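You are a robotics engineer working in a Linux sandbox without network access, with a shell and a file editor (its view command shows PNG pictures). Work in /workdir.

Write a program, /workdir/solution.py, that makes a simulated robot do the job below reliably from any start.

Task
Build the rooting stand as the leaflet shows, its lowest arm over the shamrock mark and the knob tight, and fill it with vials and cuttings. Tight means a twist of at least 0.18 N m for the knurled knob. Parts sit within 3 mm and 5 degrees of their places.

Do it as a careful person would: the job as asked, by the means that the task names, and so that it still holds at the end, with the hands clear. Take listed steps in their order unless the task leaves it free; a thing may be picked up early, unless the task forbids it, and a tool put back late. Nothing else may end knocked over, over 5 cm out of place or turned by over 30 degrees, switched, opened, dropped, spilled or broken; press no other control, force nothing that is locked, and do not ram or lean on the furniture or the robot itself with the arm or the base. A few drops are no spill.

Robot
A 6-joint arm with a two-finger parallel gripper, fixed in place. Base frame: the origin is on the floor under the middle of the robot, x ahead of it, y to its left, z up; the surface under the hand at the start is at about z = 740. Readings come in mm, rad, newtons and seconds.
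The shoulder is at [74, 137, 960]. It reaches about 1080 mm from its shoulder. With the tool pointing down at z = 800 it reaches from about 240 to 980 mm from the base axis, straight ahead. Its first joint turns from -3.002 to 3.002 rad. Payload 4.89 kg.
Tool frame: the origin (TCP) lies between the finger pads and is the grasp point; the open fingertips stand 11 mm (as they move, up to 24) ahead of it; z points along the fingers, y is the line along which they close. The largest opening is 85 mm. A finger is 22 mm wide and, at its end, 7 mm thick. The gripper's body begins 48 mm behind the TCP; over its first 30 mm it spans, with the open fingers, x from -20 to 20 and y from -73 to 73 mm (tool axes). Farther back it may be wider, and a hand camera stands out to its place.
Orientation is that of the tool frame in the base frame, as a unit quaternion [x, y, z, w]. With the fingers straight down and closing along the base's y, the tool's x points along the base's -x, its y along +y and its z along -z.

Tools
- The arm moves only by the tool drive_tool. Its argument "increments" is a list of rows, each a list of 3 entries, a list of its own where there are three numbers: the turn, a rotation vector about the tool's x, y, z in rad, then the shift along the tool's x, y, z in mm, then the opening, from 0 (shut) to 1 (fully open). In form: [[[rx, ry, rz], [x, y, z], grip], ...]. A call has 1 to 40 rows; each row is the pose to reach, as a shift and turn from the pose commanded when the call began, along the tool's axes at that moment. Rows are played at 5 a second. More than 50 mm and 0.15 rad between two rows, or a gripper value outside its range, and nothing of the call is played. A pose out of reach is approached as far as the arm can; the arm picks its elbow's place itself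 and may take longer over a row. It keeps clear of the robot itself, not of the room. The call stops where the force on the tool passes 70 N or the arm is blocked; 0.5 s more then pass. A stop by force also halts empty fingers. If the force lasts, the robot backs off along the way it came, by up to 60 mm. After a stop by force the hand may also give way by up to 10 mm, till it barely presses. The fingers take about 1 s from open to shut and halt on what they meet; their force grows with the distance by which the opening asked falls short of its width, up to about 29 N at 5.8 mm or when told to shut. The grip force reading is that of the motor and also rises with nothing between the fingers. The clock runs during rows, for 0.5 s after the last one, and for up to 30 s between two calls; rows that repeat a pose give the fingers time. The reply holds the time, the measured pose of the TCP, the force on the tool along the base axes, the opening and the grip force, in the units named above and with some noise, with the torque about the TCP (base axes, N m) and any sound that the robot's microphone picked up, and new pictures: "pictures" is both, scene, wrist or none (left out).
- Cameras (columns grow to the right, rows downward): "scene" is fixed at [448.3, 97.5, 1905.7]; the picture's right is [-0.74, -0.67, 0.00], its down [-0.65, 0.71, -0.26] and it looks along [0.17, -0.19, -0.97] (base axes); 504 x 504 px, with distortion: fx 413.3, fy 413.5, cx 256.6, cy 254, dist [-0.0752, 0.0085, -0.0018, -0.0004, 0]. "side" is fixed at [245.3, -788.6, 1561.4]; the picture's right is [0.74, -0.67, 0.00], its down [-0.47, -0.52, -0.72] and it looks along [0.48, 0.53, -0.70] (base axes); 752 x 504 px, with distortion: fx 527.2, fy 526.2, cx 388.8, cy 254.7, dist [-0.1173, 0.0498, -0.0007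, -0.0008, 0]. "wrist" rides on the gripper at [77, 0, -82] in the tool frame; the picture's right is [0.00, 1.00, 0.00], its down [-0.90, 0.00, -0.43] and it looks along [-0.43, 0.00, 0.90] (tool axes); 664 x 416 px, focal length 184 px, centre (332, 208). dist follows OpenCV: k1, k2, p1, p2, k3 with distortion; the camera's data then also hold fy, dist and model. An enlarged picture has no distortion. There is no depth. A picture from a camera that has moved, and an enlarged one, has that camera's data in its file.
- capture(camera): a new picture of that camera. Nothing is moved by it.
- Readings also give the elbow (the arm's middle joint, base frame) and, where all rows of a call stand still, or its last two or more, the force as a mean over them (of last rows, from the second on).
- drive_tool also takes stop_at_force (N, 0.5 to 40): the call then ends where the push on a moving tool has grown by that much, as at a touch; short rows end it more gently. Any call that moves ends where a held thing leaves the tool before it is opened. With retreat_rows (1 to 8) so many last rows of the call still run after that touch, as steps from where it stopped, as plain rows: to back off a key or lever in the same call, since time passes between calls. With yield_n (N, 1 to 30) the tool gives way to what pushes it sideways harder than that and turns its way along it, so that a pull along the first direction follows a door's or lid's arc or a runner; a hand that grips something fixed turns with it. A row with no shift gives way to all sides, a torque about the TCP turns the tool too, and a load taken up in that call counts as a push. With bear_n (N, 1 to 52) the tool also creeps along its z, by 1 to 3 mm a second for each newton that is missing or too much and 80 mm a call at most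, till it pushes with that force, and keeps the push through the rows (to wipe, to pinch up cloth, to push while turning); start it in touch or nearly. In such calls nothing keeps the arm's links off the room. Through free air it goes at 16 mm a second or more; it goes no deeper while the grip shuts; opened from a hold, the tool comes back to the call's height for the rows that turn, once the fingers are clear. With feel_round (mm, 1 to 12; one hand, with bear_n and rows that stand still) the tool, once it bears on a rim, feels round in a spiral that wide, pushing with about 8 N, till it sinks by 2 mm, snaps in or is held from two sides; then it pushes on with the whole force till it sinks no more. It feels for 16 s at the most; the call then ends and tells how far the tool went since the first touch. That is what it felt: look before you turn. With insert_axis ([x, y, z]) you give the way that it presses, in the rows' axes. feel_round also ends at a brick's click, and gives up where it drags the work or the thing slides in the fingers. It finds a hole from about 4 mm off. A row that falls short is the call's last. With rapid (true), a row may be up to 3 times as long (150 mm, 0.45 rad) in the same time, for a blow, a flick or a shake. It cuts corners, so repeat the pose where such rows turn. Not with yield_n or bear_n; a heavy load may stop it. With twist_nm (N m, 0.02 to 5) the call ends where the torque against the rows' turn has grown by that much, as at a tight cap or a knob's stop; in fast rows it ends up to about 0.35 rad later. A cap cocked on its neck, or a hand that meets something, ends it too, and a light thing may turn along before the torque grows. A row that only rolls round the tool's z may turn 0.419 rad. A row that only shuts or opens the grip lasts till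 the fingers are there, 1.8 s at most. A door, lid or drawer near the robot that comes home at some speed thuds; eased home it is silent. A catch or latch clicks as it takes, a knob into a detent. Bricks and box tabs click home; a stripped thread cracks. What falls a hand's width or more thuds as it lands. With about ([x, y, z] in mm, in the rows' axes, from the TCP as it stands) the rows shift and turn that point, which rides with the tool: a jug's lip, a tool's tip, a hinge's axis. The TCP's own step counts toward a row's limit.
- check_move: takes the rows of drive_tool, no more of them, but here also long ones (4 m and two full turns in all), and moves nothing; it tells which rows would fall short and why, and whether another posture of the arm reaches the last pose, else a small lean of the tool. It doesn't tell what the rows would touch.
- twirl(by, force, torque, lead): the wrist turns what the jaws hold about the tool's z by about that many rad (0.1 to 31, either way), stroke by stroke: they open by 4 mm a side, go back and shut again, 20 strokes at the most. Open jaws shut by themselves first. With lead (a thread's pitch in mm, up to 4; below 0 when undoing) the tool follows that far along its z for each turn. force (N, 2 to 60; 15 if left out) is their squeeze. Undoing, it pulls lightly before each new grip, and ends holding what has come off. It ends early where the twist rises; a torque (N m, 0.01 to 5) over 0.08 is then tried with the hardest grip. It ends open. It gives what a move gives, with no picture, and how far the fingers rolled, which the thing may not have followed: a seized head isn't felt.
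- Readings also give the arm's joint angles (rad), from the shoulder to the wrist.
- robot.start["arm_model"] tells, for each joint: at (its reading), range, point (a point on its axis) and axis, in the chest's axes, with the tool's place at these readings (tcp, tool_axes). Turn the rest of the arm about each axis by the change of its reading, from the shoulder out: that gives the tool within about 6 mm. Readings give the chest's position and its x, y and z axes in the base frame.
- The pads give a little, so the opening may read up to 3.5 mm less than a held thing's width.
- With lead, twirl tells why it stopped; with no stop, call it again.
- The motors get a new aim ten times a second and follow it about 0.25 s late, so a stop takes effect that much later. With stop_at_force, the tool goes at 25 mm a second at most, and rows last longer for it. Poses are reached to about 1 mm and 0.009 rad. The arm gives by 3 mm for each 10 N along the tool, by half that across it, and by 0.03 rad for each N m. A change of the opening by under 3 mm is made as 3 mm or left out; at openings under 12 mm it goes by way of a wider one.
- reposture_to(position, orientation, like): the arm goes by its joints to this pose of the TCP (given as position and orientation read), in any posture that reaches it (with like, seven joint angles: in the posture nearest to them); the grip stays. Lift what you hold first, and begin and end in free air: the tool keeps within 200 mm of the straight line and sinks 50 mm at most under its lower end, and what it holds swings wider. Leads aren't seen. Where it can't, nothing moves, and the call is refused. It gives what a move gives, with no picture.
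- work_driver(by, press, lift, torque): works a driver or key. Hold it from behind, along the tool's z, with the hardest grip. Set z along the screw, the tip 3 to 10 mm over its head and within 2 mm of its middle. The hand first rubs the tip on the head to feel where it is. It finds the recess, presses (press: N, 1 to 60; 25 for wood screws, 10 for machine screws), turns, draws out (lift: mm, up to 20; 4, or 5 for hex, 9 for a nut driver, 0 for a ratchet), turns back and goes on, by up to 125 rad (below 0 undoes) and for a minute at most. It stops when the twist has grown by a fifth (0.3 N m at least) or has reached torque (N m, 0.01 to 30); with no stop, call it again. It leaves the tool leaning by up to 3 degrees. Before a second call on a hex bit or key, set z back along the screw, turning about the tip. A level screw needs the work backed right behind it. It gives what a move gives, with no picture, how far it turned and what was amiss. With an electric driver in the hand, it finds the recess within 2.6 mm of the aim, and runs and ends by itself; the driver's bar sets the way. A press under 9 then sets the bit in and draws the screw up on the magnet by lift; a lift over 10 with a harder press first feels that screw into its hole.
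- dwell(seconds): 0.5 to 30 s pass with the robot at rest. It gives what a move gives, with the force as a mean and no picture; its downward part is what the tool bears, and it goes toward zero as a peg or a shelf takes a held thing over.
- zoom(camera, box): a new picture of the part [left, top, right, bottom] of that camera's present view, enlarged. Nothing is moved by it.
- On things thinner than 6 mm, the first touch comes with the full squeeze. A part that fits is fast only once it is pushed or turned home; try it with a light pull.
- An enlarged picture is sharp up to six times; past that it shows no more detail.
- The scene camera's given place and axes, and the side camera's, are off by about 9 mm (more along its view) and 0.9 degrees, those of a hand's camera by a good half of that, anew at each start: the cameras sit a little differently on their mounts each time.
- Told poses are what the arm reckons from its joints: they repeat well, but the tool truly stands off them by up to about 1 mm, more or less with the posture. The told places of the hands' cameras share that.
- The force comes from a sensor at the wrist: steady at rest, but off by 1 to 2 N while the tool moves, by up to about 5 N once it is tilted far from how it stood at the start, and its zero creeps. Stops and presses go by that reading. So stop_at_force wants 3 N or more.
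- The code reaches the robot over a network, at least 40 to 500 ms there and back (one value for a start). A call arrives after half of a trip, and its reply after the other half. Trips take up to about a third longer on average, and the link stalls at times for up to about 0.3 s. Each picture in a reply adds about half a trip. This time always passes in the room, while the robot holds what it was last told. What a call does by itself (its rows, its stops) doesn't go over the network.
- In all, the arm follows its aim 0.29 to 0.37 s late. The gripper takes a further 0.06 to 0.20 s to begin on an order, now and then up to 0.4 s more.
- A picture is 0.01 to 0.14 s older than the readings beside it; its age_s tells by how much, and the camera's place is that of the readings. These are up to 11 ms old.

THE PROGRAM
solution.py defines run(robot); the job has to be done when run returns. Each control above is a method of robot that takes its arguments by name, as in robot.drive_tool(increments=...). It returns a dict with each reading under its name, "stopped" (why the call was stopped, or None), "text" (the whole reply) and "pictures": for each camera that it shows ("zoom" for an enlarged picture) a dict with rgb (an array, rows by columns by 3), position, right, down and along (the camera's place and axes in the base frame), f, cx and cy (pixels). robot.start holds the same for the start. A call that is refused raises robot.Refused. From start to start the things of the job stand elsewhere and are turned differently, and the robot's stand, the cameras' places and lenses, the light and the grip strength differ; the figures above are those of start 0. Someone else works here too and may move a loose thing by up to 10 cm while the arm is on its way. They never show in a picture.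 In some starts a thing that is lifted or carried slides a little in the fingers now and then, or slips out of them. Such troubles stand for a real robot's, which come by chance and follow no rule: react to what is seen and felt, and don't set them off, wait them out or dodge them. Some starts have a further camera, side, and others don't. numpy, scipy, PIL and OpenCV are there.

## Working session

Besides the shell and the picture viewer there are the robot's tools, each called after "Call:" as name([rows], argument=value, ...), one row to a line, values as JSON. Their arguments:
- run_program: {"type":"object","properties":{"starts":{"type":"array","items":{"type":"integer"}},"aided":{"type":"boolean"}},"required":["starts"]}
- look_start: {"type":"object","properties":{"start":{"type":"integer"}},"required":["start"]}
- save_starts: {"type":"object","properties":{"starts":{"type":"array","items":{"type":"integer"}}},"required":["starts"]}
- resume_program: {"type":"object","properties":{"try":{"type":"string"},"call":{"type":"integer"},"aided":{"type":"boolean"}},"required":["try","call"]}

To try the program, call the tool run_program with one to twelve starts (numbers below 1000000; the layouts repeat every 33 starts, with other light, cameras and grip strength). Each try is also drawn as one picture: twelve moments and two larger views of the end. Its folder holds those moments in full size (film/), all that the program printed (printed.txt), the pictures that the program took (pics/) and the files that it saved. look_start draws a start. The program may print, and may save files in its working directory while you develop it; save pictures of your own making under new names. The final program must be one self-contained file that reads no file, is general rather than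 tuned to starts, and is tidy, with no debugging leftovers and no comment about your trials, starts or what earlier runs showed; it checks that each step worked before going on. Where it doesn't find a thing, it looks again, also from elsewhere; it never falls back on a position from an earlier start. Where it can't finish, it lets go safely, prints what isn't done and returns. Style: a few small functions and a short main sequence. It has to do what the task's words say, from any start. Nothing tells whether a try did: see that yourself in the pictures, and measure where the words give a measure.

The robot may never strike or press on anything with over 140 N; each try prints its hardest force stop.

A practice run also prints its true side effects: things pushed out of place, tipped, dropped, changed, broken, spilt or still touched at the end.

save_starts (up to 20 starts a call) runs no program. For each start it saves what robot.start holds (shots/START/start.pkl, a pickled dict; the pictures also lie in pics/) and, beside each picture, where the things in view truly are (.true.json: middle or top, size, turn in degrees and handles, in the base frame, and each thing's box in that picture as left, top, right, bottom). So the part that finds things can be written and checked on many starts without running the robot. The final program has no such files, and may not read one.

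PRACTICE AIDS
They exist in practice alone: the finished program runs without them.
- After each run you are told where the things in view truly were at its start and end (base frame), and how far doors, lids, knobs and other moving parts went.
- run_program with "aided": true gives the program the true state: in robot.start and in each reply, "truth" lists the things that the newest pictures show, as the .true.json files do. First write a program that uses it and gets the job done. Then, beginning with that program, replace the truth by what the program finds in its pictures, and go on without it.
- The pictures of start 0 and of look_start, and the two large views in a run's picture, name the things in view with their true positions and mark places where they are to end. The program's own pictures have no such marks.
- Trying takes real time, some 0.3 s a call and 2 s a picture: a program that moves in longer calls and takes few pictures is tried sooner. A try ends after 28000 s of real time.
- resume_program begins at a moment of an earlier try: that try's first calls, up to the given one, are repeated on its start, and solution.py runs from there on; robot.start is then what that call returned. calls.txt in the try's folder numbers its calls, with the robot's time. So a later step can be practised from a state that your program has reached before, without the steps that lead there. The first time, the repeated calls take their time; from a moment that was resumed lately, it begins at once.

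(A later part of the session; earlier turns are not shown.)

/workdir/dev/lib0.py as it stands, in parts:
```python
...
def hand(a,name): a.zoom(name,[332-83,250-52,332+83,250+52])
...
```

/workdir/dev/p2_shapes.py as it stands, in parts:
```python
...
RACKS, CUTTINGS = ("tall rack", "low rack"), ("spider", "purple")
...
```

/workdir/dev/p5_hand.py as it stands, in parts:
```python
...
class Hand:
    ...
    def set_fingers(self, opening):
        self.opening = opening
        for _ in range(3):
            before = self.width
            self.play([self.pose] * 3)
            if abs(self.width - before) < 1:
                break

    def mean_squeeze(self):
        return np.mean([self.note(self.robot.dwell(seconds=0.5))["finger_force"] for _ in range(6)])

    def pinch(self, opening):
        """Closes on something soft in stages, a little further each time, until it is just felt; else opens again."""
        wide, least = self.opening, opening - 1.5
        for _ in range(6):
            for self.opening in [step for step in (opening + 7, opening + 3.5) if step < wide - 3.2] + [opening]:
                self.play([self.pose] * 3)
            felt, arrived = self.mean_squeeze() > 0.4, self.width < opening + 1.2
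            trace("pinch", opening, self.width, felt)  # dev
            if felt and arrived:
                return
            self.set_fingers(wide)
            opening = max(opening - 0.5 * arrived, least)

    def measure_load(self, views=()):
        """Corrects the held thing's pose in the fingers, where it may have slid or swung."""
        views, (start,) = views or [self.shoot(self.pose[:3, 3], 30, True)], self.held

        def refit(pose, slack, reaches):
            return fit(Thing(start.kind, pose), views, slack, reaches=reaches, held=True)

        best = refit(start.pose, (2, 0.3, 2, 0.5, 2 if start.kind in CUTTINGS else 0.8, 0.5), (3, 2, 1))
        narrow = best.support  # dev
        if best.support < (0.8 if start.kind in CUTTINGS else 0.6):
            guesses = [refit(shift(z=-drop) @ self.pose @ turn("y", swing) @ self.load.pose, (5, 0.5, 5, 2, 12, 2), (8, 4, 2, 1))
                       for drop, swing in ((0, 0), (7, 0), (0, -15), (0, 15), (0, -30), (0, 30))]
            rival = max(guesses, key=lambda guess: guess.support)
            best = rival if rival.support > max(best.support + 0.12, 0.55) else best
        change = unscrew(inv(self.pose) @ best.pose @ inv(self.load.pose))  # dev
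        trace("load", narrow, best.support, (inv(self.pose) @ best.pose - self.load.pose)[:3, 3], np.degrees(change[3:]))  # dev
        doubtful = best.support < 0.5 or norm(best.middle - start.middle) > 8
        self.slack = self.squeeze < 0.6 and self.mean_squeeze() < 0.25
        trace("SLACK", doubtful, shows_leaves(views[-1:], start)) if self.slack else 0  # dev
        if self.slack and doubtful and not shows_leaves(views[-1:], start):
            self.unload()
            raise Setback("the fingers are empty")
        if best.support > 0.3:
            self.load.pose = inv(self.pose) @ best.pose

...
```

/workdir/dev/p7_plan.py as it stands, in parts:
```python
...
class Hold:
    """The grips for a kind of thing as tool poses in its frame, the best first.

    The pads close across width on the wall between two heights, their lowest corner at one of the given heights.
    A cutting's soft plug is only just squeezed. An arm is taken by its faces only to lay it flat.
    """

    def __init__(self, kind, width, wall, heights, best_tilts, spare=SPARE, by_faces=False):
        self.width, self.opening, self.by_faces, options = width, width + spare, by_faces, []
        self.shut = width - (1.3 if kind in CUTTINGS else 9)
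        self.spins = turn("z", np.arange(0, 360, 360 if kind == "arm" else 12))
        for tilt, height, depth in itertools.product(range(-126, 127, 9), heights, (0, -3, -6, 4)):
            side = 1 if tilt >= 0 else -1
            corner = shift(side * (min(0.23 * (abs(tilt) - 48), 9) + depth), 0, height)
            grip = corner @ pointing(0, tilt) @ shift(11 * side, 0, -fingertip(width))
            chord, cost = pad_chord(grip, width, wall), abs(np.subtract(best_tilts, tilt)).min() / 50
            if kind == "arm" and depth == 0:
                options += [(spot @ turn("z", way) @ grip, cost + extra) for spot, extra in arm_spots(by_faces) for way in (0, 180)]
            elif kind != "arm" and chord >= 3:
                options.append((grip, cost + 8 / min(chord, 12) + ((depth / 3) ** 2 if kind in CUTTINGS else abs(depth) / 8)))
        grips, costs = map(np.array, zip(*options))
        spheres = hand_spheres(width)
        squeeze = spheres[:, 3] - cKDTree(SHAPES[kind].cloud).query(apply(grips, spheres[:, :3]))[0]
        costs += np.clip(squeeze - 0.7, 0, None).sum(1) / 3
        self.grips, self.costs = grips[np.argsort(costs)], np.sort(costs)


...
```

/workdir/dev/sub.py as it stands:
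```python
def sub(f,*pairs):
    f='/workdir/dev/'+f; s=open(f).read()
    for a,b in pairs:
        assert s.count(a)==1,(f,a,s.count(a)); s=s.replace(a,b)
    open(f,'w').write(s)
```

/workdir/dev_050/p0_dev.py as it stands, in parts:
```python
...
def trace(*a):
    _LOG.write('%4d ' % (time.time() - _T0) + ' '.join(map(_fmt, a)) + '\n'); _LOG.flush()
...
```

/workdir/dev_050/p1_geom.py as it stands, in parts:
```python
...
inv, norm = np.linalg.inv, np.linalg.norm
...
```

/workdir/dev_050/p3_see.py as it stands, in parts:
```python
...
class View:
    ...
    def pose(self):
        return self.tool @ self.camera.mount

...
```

```bash
cd /workdir && cat dev/p8_act.py dev/p9_job.py dev/main.py
```

```text
# ---------------------------------------------------------------- handling things

TIGHT = 0.18    # N m
PITCH = 2.0


def second_look(bench, thing, tool):
    """A pose above and behind a tool pose that shows a thing well and from another angle, or None."""
    def sight(pose):
        ray = thing.middle - (pose @ bench.hand.camera.mount)[:3, 3]
        return ray / norm(ray)

    options = []
    for (rise, back), x, y in itertools.product(((80, 0), (50, 40), (0, 80), (0, 40)), (-70, 0), (-100, -50, 0, 50, 100)):
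        pose = raised(tool @ shift(x, y, -back), rise)
        options.append((pose, -200 * min(norm(sight(pose) - sight(tool)), 0.45) - rise / 3))
    points = np.vstack([solid.corners for solid in thing.shape.solids if solid.crisp])
    return bench.vantage(options, apply(thing.pose, points[::3]), 20, set(bench.things) - {thing})


def home_in(bench, thing, grip, hold):
    """Brings the open hand in front of a loose thing, measuring its pose on the way."""
    hand, before, views = bench.hand, thing.middle, []
    hover = second_look(bench, thing, backed(thing.pose @ grip))
    near = [other for other in bench.loose if other.kind not in CUTTINGS and norm(other.middle - before) < 120]
    for stop, radius, reaches in ((hover, 120, (6, 3, 1)), (None, thing.shape.radius + 10, (4, 2, 1))):
        bench.travel(backed(thing.pose @ grip) if stop is None else stop)
        views.append(hand.shoot(thing.middle, radius))
        settle(thing, views, bench.things, bench.level, reaches)
        doubtful = [other for other in {thing, *near} if not in_place(other, views[-1], bench.things)]
        trace("homing", thing.support, thing not in doubtful, thing.middle - before, [other.kind for other in doubtful if not bench.is_there([other], views[-1:])])  # dev
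        if (thing in doubtful or norm(thing.middle - before) > 8
                or not all(bench.is_there([other], views[-1:]) for other in doubtful)):
            bench.rescan(before)
            raise Setback("things are not where they were")
        if np.isinf(pick_costs(bench, bench.room(without=thing), thing.pose @ grip[None], hold.width, hold.opening, -0.7)):
            raise Setback("the grip is not free after all")


def lift(bench):
    """Raises the gripped thing, first drawing it aside where the stand overhangs it."""
    hand = bench.hand
    stand, everything = (Room(hand.arm, things, bench.level - 50) for things in (bench.stand, bench.things))

    def tightness(aside, room):
        path = np.array([*line(hand.pose, aside, 8), *line(aside, raised(aside, BACK), 8)])
        return ((-room.gaps(path, hand.width, hand.load)[0]).clip(0, 20) ** 2).sum() + norm(aside - hand.pose) / 2

    if tightness(hand.pose, stand) > 20:
        asides = [shift(*turn("z", way)[:2, 0] * length, 4) @ hand.pose for length in (0, 20, 40, 60) for way in range(0, 360, 30)]
        trace("aside", min(asides, key=lambda aside: tightness(aside, everything))[:3, 3] - hand.pose[:3, 3])  # dev
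        hand.feel(min(asides, key=lambda aside: tightness(aside, everything)), 4, 8)
    hand.feel(raised(hand.pose, BACK), 5, 12)


def take(bench, things, hold, step=None):
    """Grips one of some loose things, for a step or to lay it down anew, and lifts it; tells whether a grip was free."""
    hand, (thing, frame, grip) = bench.hand, choose_pick(bench, things, hold, step)
    if thing is None:
        return False
    thing.pose, hand.opening = frame, hold.opening
    bench.failed.append(thing.pose @ grip)
    home_in(bench, thing, grip, hold)
    tool = thing.pose @ grip
    hand.move(backed(tool, 30))
    hand.feel(tool, 4, 5)
    if norm(hand.pose[:3, 3] - tool[:3, 3]) < 3:
        (hand.pinch if thing.kind in CUTTINGS else hand.set_fingers)(hold.shut)
    if not -5.5 < hand.width - hold.width < 3:
        hand.set_fingers(hold.opening)
        hand.move(backed(hand.pose), step=10)
        bench.rescan(thing.middle)
        raise Setback("the grip missed")
    bench.loose.remove(thing)
    hand.load = Thing(thing.kind, inv(hand.pose) @ thing.pose)
    if step:
        step.tries = 2
    lift(bench)
    hand.measure_load()
    bench.failed.pop()
    return True


def draw_near(bench, thing):
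    """Pulls a loose thing closer over the table; tells whether there was room for that."""
    hand, (start, end) = bench.hand, choose_pull(bench, thing)
    if start is None:
        return False
    bench.failed.append(start)
    hand.opening = 0.0
    bench.travel(raised(start, BACK))
    if bench.is_there([thing], [hand.shoot(thing.middle, thing.shape.radius + 20)]):
        hand.feel(raised(start, -7), 3, 4)
        pressed = max(hand.pose[2, 3] - start[2, 3] - 2.5, -7)
        hand.play(line(raised(start, pressed), raised(end, pressed), 5), stop_at_force=20)
        hand.move(raised(hand.pose, BACK), step=10)
    bench.rescan((thing.middle + hand.pose[:3, 3]) / 2)
    return True


def fetch(bench, step):
    """Takes up a thing for a step. Where no grip is free, pulls it closer or takes up one that lies in its way."""
    wanted, step.tries = [thing for thing in bench.loose if thing.kind == step.kind], 0
    far = [thing for thing in wanted if norm((thing.middle - bench.hand.arm.shoulder)[:2]) > 950]
    if not (any(take(bench, wanted, hold, None if hold.by_faces else step) for hold in holds_for(step.kind))
            or any(draw_near(bench, thing) for thing in far)
            or any(take(bench, [other], HOLDS[other.kind]) for other in bench.neighbours(wanted))
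            or any(draw_near(bench, thing) for thing in wanted)):
        step.searches += 1
        if step.searches > 5:
            raise Unfinished(f"no {step.kind} is to be seen or reached")
        bench.survey()
        raise Setback("none is to be seen or reached")


def let_go(hand):
    if hand.load:
        hand.unload()
    hand.set_fingers(hand.opening)
    hand.move(backed(hand.pose), step=10)


def put_down(bench):
    """Lays the held thing on a free spot within easy reach; a slack one is kept upright and let go just above it."""
    hand, room, kind = bench.hand, bench.room(), bench.hand.load.kind
    clear, reach = room.tree.query(bench.spots)[0], norm(bench.spots - hand.arm.shoulder, axis=1)
    spots = bench.spots[np.argsort(abs(reach - 640) + norm(bench.spots - hand.pose[:3, 3], axis=1) / 8 - 3 * np.minimum(clear, 130))]
    frames, costs, tilts = [], [], (0, 55, -55) if kind == "arm" else RESTS.get(kind, (0 if hand.slack else 83,))
    for (k, tilt), drop in itertools.product(enumerate(tilts), (30, 60, 100) if hand.slack else (0, 4, 8)):
        spins = HOLDS[kind].spins if tilt % 180 else np.eye(4)[None]
        frames.append(pairs(pairs(shift(*spots[:42:6].T), turn("z", np.arange(0, 360, 30))),
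                            raised(resting(kind, tilt), drop) @ spins))
        costs += [3 * k + drop] * len(frames[-1])
    frames = np.vstack(frames)
    gaps = room.tree.query(apply(frames, CHANCE.choice(SHAPES[kind].cloud, 40)))[0].min(1)
    costs = costs + ((60 - gaps).clip(0) / 25) ** 2
    costs += pick_costs(bench, room, frames @ inv(hand.load.pose), hand.width, hand.width + SPARE)
    trace("put down", kind, frames[costs.argmin()][:3, 3], costs.min())  # dev
    if np.isinf(costs.min()):
        raise Setback("there is no way to put it down")
    tool = frames[costs.argmin()] @ inv(hand.load.pose)
    bench.travel(raised(tool, BACK))
    hand.feel(raised(tool, -12), 3, 4)
    let_go(hand)


def seating(bench, step):
    """The best tool pose that puts the held thing on its seat, or None."""
    tools = step.target @ HOLDS[step.kind].spins @ inv(bench.hand.load.pose)
    turning = 3 - (tools[:, :3, :3] * bench.hand.pose[:3, :3]).sum((1, 2))
    costs = place_costs(bench, bench.room(), step, tools, -1.9) + 0.1 * turning
    return tools[costs.argmin()] if np.isfinite(costs.min()) and not bench.hand.slack else None


def line_up(bench, step, tool):
    """Carries the held thing over its seat and measures both."""
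    hand, foot, host = bench.hand, bench.stand[0], step.host.thing
    rise = max(part.cloud[:, 2].max() for part in bench.stand) + 20 - Thing(step.kind, step.target).cloud[:, 2].min()
    if rise > step.way + 35 and bench.first_free([raised(tool, rise)]) is not None:
        bench.travel(raised(tool, rise))
        bench.check_stand(bench.stand_is_there([hand.shoot(foot.middle, 130)]))
    entry, sides = apply(step.target, circle(12, step.way + SHAPES[step.kind].low[2])), []
    for side in (-45, 45):
        options = [(raised(tool, step.way + up) @ shift(0, side, -back), abs(up - 20) + back)
                   for up in (-10, 20, 45, 70, 110) for back in (20, 60, 100)]
        sides.append(bench.vantage(options, entry, 15))
    sides = [pose for pose in sides if pose is not None] or [raised(tool, step.way + 30)]
    views = bench.visit(sides, entry.mean(0) - 30 * UP, 75, True)
    bench.check_stand(bench.stand_is_there(views) and bench.refit_stand(views))
    if host is not foot:
        before = host.pose  # dev
        fit(host, views, (1.5, 1.5, 0.5, 0.5, 0.5, 1.5), bench.screens, (3, 2, 1))
        trace("host", host.support, unscrew(inv(before) @ host.pose)[:3], np.degrees(unscrew(inv(before) @ host.pose)[3:]))  # dev
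    hand.measure_load(views)


def slide_home(hand, tool, way):
    """Lowers the held thing to the pose that seats it, giving way to what it rubs on; tells whether it got there."""
    idle, aside, delicate = hand.force, np.zeros(3), hand.load.kind in CUTTINGS
    for force in (3.5, 3.5) if delicate else (5, 5, 7, 9, 11, 14, 17):
        height = hand.pose[2, 3] - tool[2, 3]
        stops = [(way + 4, 5), (max(min(height, way - 26), 6), 2), (6, 5), (1.7 if delicate else -2.5, 1.2)]
        path = [hand.pose]
        for end, pace in stops:
            if end < height:
                path += line(path[-1], shift(*aside) @ raised(tool, end), pace)
        hand.play(path[1:], stop_at_force=force)
        trace("slid", hand.pose[:3, 3] - tool[:3, 3], hand.force - idle)  # dev
        if hand.pose[2, 3] - tool[2, 3] < (4 if delicate else 2):
            return True
        aside = (hand.pose[:3, 3] - tool[:3, 3] + 0.15 * (hand.force - idle)) * (1, 1, 0)
        hand.play([shift(*aside) @ raised(tool, hand.pose[2, 3] - tool[2, 3] + 1)] * 2)
    return hand.pose[2, 3] - tool[2, 3] < 4


def tighten(hand):
    """Turns the seated knob on, with a push that keeps the foot from turning along; returns the twist reached."""
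    hand.move(hand.pose @ turn("z", -70))
    twists = [hand.twist]
    hand.set_fingers(HOLDS["knob"].shut)
    while len(twists) < 17 and twists[-1] - twists[0] < TIGHT + 0.08:
        hand.drive(np.outer((0.025, 0.05, 0.075, 0.075), np.eye(6)[5]), bear_n=8)
        twists.append(hand.twist)
    trace("tighten", twists, hand.force, hand.squeeze, hand.pose[:3, 3])  # dev
    print("twist", round(max(twists) - twists[0], 2), len(twists))  # dev
    hand.set_fingers(HOLDS["knob"].opening)
    return max(twists) - twists[0]


def screw_home(hand, tool, way):
    """Sets the knob on the stud and turns it until it is tight; tells whether it got on."""
    hand.feel(raised(tool, way + 4), 4, 4)
    hand.feel(raised(tool, way - 8), 1, 4)
    if way - 3 < hand.pose[2, 3] - tool[2, 3] < way + 4:
        hand.drive(np.zeros((2, 6)), bear_n=8, feel_round=4)
        trace("felt round", hand.pose[:3, 3] - tool[:3, 3])  # dev
    if hand.pose[2, 3] - tool[2, 3] > way - 0.5:
        return False
    hand.unload()
    for _ in range(8):
        reply = hand.note(hand.robot.twirl(by=31, force=20, torque=0.08, lead=PITCH))
        trace("twirl", reply["text"].split("chest axes")[-1][50:].replace("\n", " | "), hand.pose[:3, 3] - tool[:3, 3])  # dev
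        if "shut on nothing" in str(reply["stopped"]):
            let_go(hand)
            raise Setback("it fell off the stud")
        if reply["stopped"] and tighten(hand) > TIGHT + 0.04:
            return True
        if hand.pose[2, 3] < tool[2, 3] - 1:
            hand.move(raised(hand.pose, tool[2, 3] + 3 - hand.pose[2, 3]))
    let_go(hand)
    raise Unfinished("the knob does not get tight")


def deliver(bench, step):
    """Puts the held thing on its seat, or else down on the table for another grip."""
    hand, tool = bench.hand, seating(bench, step) if step.tries else None
    if tool is not None:
        line_up(bench, step, tool)
        tool = seating(bench, step)
    if tool is None:
        return put_down(bench)
    step.tries -= 1
    bench.travel(raised(tool, step.way + 22))
    if not (screw_home if step.kind == "knob" else slide_home)(hand, tool, step.way):
        bench.failed.append(tool)
        hand.feel(raised(hand.pose, step.way + 25 - (hand.pose[2, 3] - tool[2, 3])), 5, 15)
        if not step.tries:
            bench.find_stand()
        raise Setback("it did not go home")
    let_go(hand)


def is_seated(bench, step, views):
    """Whether the views show the step's thing at its seat."""
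    thing = fit(Thing(step.kind, step.target), views, (1.5, 1.5, 2, 3, 3, 3), set(bench.things) - {step.thing}, (4, 2, 1))
    off = unscrew(inv(step.target) @ thing.pose)
    trace("seated", step.kind, len(views), thing.support, off[:3], np.degrees(off[3:]))  # dev
    return thing.support > (0.2 if shows_leaves(views, thing) else 0.35) and norm(off[:3]) < 4


def account_for(bench, step):
    """Finds the thing that has left the fingers: on its seat, or else on the table."""
    hand, seated = bench.hand, Thing(step.kind, step.target)
    aim = seated.middle, seated.shape.radius + 20
    if norm((hand.lost.middle - seated.middle)[:2]) < 25:
        if is_seated(bench, step, [hand.shoot(*aim)]):
            step.thing = seated
        else:
            bench.stand.append(seated)
            try:
                views = bench.round_views(seated.middle, 240, 70, 4)
            finally:
                bench.stand.remove(seated)
            step.thing = seated if is_seated(bench, step, views) else None
    if step.thing:
        bench.stand.append(seated)
    else:
        bench.rescan(hand.lost.middle)
    hand.lost = None


def do_step(bench, step):
    hand, trouble = bench.hand, "no grip suits its seat"
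    for attempt in range(20):
        trace("STEP", len(bench.stand) - 1, step.kind, attempt)  # dev
        try:
            if not hand.load and not hand.lost:
                fetch(bench, step)
            if hand.load:
                deliver(bench, step)
            if hand.lost:
                account_for(bench, step)
        except Setback as setback:
            trouble = setback
            trace("SETBACK", trouble)  # dev
            print(len(bench.stand) - 1, step.kind, trouble)  # dev
        if step.thing:
            return
    raise Unfinished(f"{step.kind}: {trouble}")


# ---------------------------------------------------------------- the job

# From the foot up: each part, the height of its seat over the table, and its turn from the shamrock.
STACK = (("collar", 26, 0), ("sleeve", 38, 0), ("arm", 78, 0), ("spacer", 90, 0), ("arm", 106, 90),
         ("spacer", 118, 0), ("arm", 134, 180), ("spacer", 146, 0), ("arm", 162, 270), ("washer", 174, 0),
         ("knob", 183, 0))


def leaflet_steps(foot):
    """The stack from the foot up, then a vial in each arm, then a cutting in each vial."""
    base = Step("foot", None, None, 0)
    base.thing = foot
    stack = [Step(kind, base, shift(z=height) @ turn("z", yaw), foot.shape.high[2] - height) for kind, height, yaw in STACK]
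    vials = [Step("vial", arm, shift(75, 0, -48), 60) for arm in stack if arm.kind == "arm"]
    return stack + vials + [Step(kind, vial, shift(z=72), 33) for kind, vial in zip(CUTTINGS * 2, vials)]


def explore(bench):
    """Maps the table and returns the foot."""
    for _ in range(4):
        try:
            bench.get_bearings()
            return bench.stand[0]
        except Setback as setback:
            trouble = setback
            trace("SETBACK", trouble)  # dev
    raise Unfinished(trouble)


def review(bench, steps):
    """Looks the filled stand over, and puts back any cutting that is no longer in place, and its vial."""
    views = bench.round_views(bench.stand[0].middle + 40 * UP, 330, 160)
    bench.refit_stand(views)
    for cutting in [step for step in steps if step.kind in CUTTINGS and not is_seated(bench, step, views)]:
        bench.stand = [part for part in bench.stand if part not in (cutting.thing, cutting.host.thing)]
        for step in (cutting.host, cutting):
            bench.hand.lost, step.thing = step.thing, None
            do_step(bench, step)


def withdraw(bench):
    """Lays down what is held and takes the hand clear of the table."""
    with contextlib.suppress(Setback):
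        if bench.hand.load:
            put_down(bench)
    with contextlib.suppress(Setback):
        if bench.hand.load:
            let_go(bench.hand)
        bench.travel(bench.polar(bench.facing, 480, 420) @ pointing(180, 0))


def run(robot):
    global _BENCH  # dev
    bench, steps = Bench(Hand(robot)), []
    _BENCH = bench  # dev
    try:
        steps = leaflet_steps(explore(bench))
        for step in steps:
            do_step(bench, step)
        review(bench, steps)
        print("The stand is built and filled.")
    except (Unfinished, Setback, robot.Refused) as reason:
        missing = ", ".join(step.kind for step in steps if not step.thing) or "the check of the stand"
        print(f"Stopped, as {reason}. Not done: {missing if steps else 'the whole job'}.")
    withdraw(bench)
```

```bash
cd /workdir && python3 - <<'E'
import numpy as np,glob,collections
for f in sorted(glob.glob('runs/059_start*/pinch.txt')):
    d=np.loadtxt(f)
    for n in np.unique(d[:,0]):
        r=d[d[:,0]==n]
        by=collections.defaultdict(list)
        for x in r: by[x[6]].append(x[12])
        print(f[5:17],int(n),int(r[0,1]),' '.join('%.1f:%.1f'%(b,np.mean(v)) for b,v in sorted(by.items(),reverse=True)))
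d=np.vstack([np.loadtxt(f) for f in glob.glob('runs/059_start*/pinch.txt')])
by=collections.defaultdict(list)
for x in d: by[x[3]].append(x[6])
for a,v in sorted(by.items(),reverse=True): print(a,collections.Counter(v))
for k in range(4): print(k,sorted(collections.Counter(d[d[:,2]%4==k,3]).items()))
by=collections.defaultdict(list)
for x in d: by[x[6]].append((x[7],x[9]-(x[6]-2.4)))
for a,v in sorted(by.items(),reverse=True): v=np.array(v); print(a,len(v),'touch',v[:,0].mean().round(2),v[:,0].max(),'short',np.round(np.sort(v[:,1])[::-1][:6],1))
E
```

```text
059_start100 0 1 28.8:0.5 28.5:0.6 27.5:1.2 26.9:1.3 26.2:1.6 25.9:2.0 25.6:2.2
059_start105 0 1 28.8:0.3 28.4:0.6 28.0:0.7 27.6:0.6 27.2:0.5 26.8:1.5 26.4:1.4 26.0:1.8 25.6:1.9
059_start105 1 1 28.4:0.5 28.0:0.4 27.6:0.7 27.2:0.8 26.8:1.4 26.4:1.3 26.0:1.7 25.6:2.1
059_start105 2 0 28.8:0.4 28.4:0.8 28.0:0.8 27.6:0.9 27.2:1.0 26.8:1.2 26.4:1.4 26.0:1.7 25.6:2.0 25.2:2.5
059_start106 0 0 28.4:0.1 28.0:0.2 27.6:0.1 27.2:0.5 26.7:0.2 26.5:0.9 26.0:0.5 25.6:0.7 25.2:0.9 24.8:1.4
059_start106 1 1 28.8:0.5 28.0:0.6 27.6:0.8 27.2:1.3 26.7:1.6 26.5:1.6 26.0:2.0 25.6:2.3 25.2:2.6
059_start106 2 0 28.8:0.1 28.4:0.2 28.0:0.4 27.6:0.2 27.2:0.7 26.7:0.8 26.5:1.0 26.0:1.6 25.6:1.4 25.2:1.5 24.8:1.7
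32.1 Counter({np.float64(28.8): 1})
32.0 Counter({np.float64(28.8): 1})
31.7 Counter({np.float64(28.5): 2, np.float64(28.8): 1})
31.6 Counter({np.float64(28.4): 9, np.float64(28.8): 7})
31.4 Counter({np.float64(28.5): 2})
31.2 Counter({np.float64(28.0): 10, np.float64(28.4): 5})
30.8 Counter({np.float64(28.0): 6, np.float64(27.6): 4})
30.7 Counter({np.float64(27.5): 1})
30.4 Counter({np.float64(27.2): 9, np.float64(27.6): 7, np.float64(27.5): 2})
30.1 Counter({np.float64(26.9): 3})
30.0 Counter({np.float64(27.2): 5, np.float64(26.7): 3, np.float64(26.8): 3})
29.6 Counter({np.float64(26.8): 7})
29.5 Counter({np.float64(26.5): 5, np.float64(26.7): 4})
29.4 Counter({np.float64(26.9): 2, np.float64(26.2): 1})
29.3 Counter({np.float64(26.0): 3, np.float64(26.5): 3})
29.2 Counter({np.float64(26.4): 9})
29.1 Counter({np.float64(26.2): 1, np.float64(26.9): 1})
28.8 Counter({np.float64(26.0): 15, np.float64(26.4): 3, np.float64(26.2): 2})
28.5 Counter({np.float64(25.9): 2})
28.4 Counter({np.float64(25.6): 5, np.float64(25.2): 3})
28.2 Counter({np.float64(25.6): 2})
28.0 Counter({np.float64(25.6): 9, np.float64(25.2): 4, np.float64(24.8): 1})
27.6 Counter({np.float64(24.8): 2, np.float64(25.2): 1, np.float64(25.6): 1})
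27.5 Counter({np.float64(25.6): 1})
0 [(np.float64(30.8), 4), (np.float64(31.2), 15), (np.float64(31.4), 2), (np.float64(31.6), 16), (np.float64(31.7), 3), (np.float64(32.0), 1), (np.float64(32.1), 1)]
1 [(np.float64(29.4), 1), (np.float64(29.5), 2), (np.float64(29.6), 3), (np.float64(30.0), 9), (np.float64(30.1), 2), (np.float64(30.4), 18), (np.float64(30.7), 1), (np.float64(30.8), 6)]
2 [(np.float64(28.4), 1), (np.float64(28.8), 8), (np.float64(29.1), 2), (np.float64(29.2), 9), (np.float64(29.3), 6), (np.float64(29.4), 2), (np.float64(29.5), 7), (np.float64(29.6), 4), (np.float64(30.0), 2), (np.float64(30.1), 1)]
3 [(np.float64(27.5), 1), (np.float64(27.6), 4), (np.float64(28.0), 14), (np.float64(28.2), 2), (np.float64(28.4), 7), (np.float64(28.5), 2), (np.float64(28.8), 12)]
28.8 10 touch 0.07 0.2 short [-0.4 -0.4 -0.4 -0.4 -0.4 -0.4]
28.5 4 touch 0.05 0.1 short [-0.2 -0.2 -0.2 -0.5]
28.4 14 touch 0.07 0.2 short [0. 0. 0. 0. 0. 0.]
28.0 16 touch 0.05 0.2 short [0. 0. 0. 0. 0. 0.]
27.6 11 touch 0.08 0.2 short [ 0.4  0.4 -0.  -0.  -0.  -0. ]
27.5 3 touch 0.03 0.1 short [0.5 0.2 0.2]
27.2 14 touch 0.08 0.2 short [0.4 0.4 0.4 0.4 0.  0. ]
26.9 6 touch 0.2 0.9 short [0.5 0.5 0.5 0.5 0.5 0.5]
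26.8 10 touch 0.15 0.5 short [0.4 0.4 0.4 0.4 0.4 0.4]
26.7 7 touch 0.14 0.8 short [ 0.5  0.1  0.1 -0.4 -0.4 -0.4]
26.5 8 touch 0.08 0.3 short [ 0.3  0.3  0.3 -0.2 -0.2 -0.2]
26.4 12 touch 0.37 1.0 short [0.4 0.4 0.4 0.4 0.4 0.4]
26.2 4 touch 0.15 0.2 short [0.5 0.5 0.5 0.5]
26.0 18 touch 0.45 1.4 short [1.2 1.2 0.8 0.8 0.8 0.8]
25.9 2 touch 0.65 0.8 short [0.5 0.5]
25.6 18 touch 0.78 1.3 short [2.8 2.4 0.8 0.8 0.8 0.8]
25.2 8 touch 0.46 0.9 short [1.1 0.8 0.4 0.4 0.4 0. ]
24.8 3 touch 0.17 0.4 short [ 3.2  0.4 -0. ]
```

```bash
cd /workdir && python3 - <<'E'
exec(open('dev/sub.py').read())
src=open('dev/p5_hand.py').read()
a=src.index('    def pinch(self, opening):'); b=src.index('    def measure_load')
new='''    def pinch(self, width):
        """Closes on something soft, a little further each time, until it is just felt; else opens again.

        Fingers that halt on their way clamp hard, so they stop just short of it and make their smallest step from there.
        """
        wide = self.opening
        for near in width + np.array((1.5, 1, 0.5, 0, 0, -0.5)):
            if wide > near + 7:
                self.set_fingers(near + 3.5)
            self.set_fingers(near)
            b = self.width, self.squeeze  # dev
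            self.set_fingers(self.width - 2.4)
            trace("pinch", near, b, self.width, self.squeeze)  # dev
            if self.mean_squeeze() > 0.4:
                self.opening = max(self.opening, self.width)
                return
            self.set_fingers(wide)

'''
open('dev/p5_hand.py','w').write(src[:a]+new+src[b:])
sub('p7_plan.py',('''        self.shut = width - (1.3 if kind in CUTTINGS else 9)
''','''        self.shut = width - 9
'''),('''    A cutting's soft plug is only just squeezed. An arm is taken by its faces only to lay it flat.''','''    An arm is taken by its faces only to lay it flat.'''))
sub('p8_act.py',('''    if norm(hand.pose[:3, 3] - tool[:3, 3]) < 3:
        (hand.pinch if thing.kind in CUTTINGS else hand.set_fingers)(hold.shut)
''','''    arrived = norm(hand.pose[:3, 3] - tool[:3, 3]) < 3
    if arrived and thing.kind in CUTTINGS:
        hand.pinch(hold.width)
    elif arrived:
        hand.set_fingers(hold.shut)
'''))
E
./mk.sh main.py; cat dev/p0_dev.py
```

```text
1714 solution.py
import pickle, time
_LOG = open('trace.txt', 'w'); _KEPT = []; _T0 = time.time()
def _fmt(x):
    import numpy as np
    if isinstance(x, np.ndarray): return str(np.round(x, 2).tolist())
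    if isinstance(x, (float, np.floating)): return '%.2f' % x
    if isinstance(x, (list, tuple)): return '[' + ' '.join(map(_fmt, x)) + ']'
    return str(x)
def trace(*a):
    _LOG.write('%4d ' % (time.time() - _T0) + ' '.join(map(_fmt, a)) + '\n'); _LOG.flush()
def keep(picture, hand):
    import cv2
    d = dict(picture); d['rgb'] = cv2.imencode('.png', picture['rgb'])[1]
    b = globals().get('_BENCH'); n = len(_KEPT); _KEPT.append(0)
    st = None if b is None else dict(level=b.level, stand=[(t.kind, t.pose) for t in b.stand], loose=[(t.kind, t.pose) for t in b.loose], boards=[(t.kind, t.pose) for t in b.boards or ()])
    with open('views%d.pkl' % (n // 70), 'ab') as f:
        pickle.dump(dict(n=n, pic=d, tool=hand.pose, width=hand.width, mount=hand.camera.mount, grey=hand.camera.grey, load=hand.load and (hand.load.kind, hand.load.pose), state=st), f)
    trace('view', n)
```

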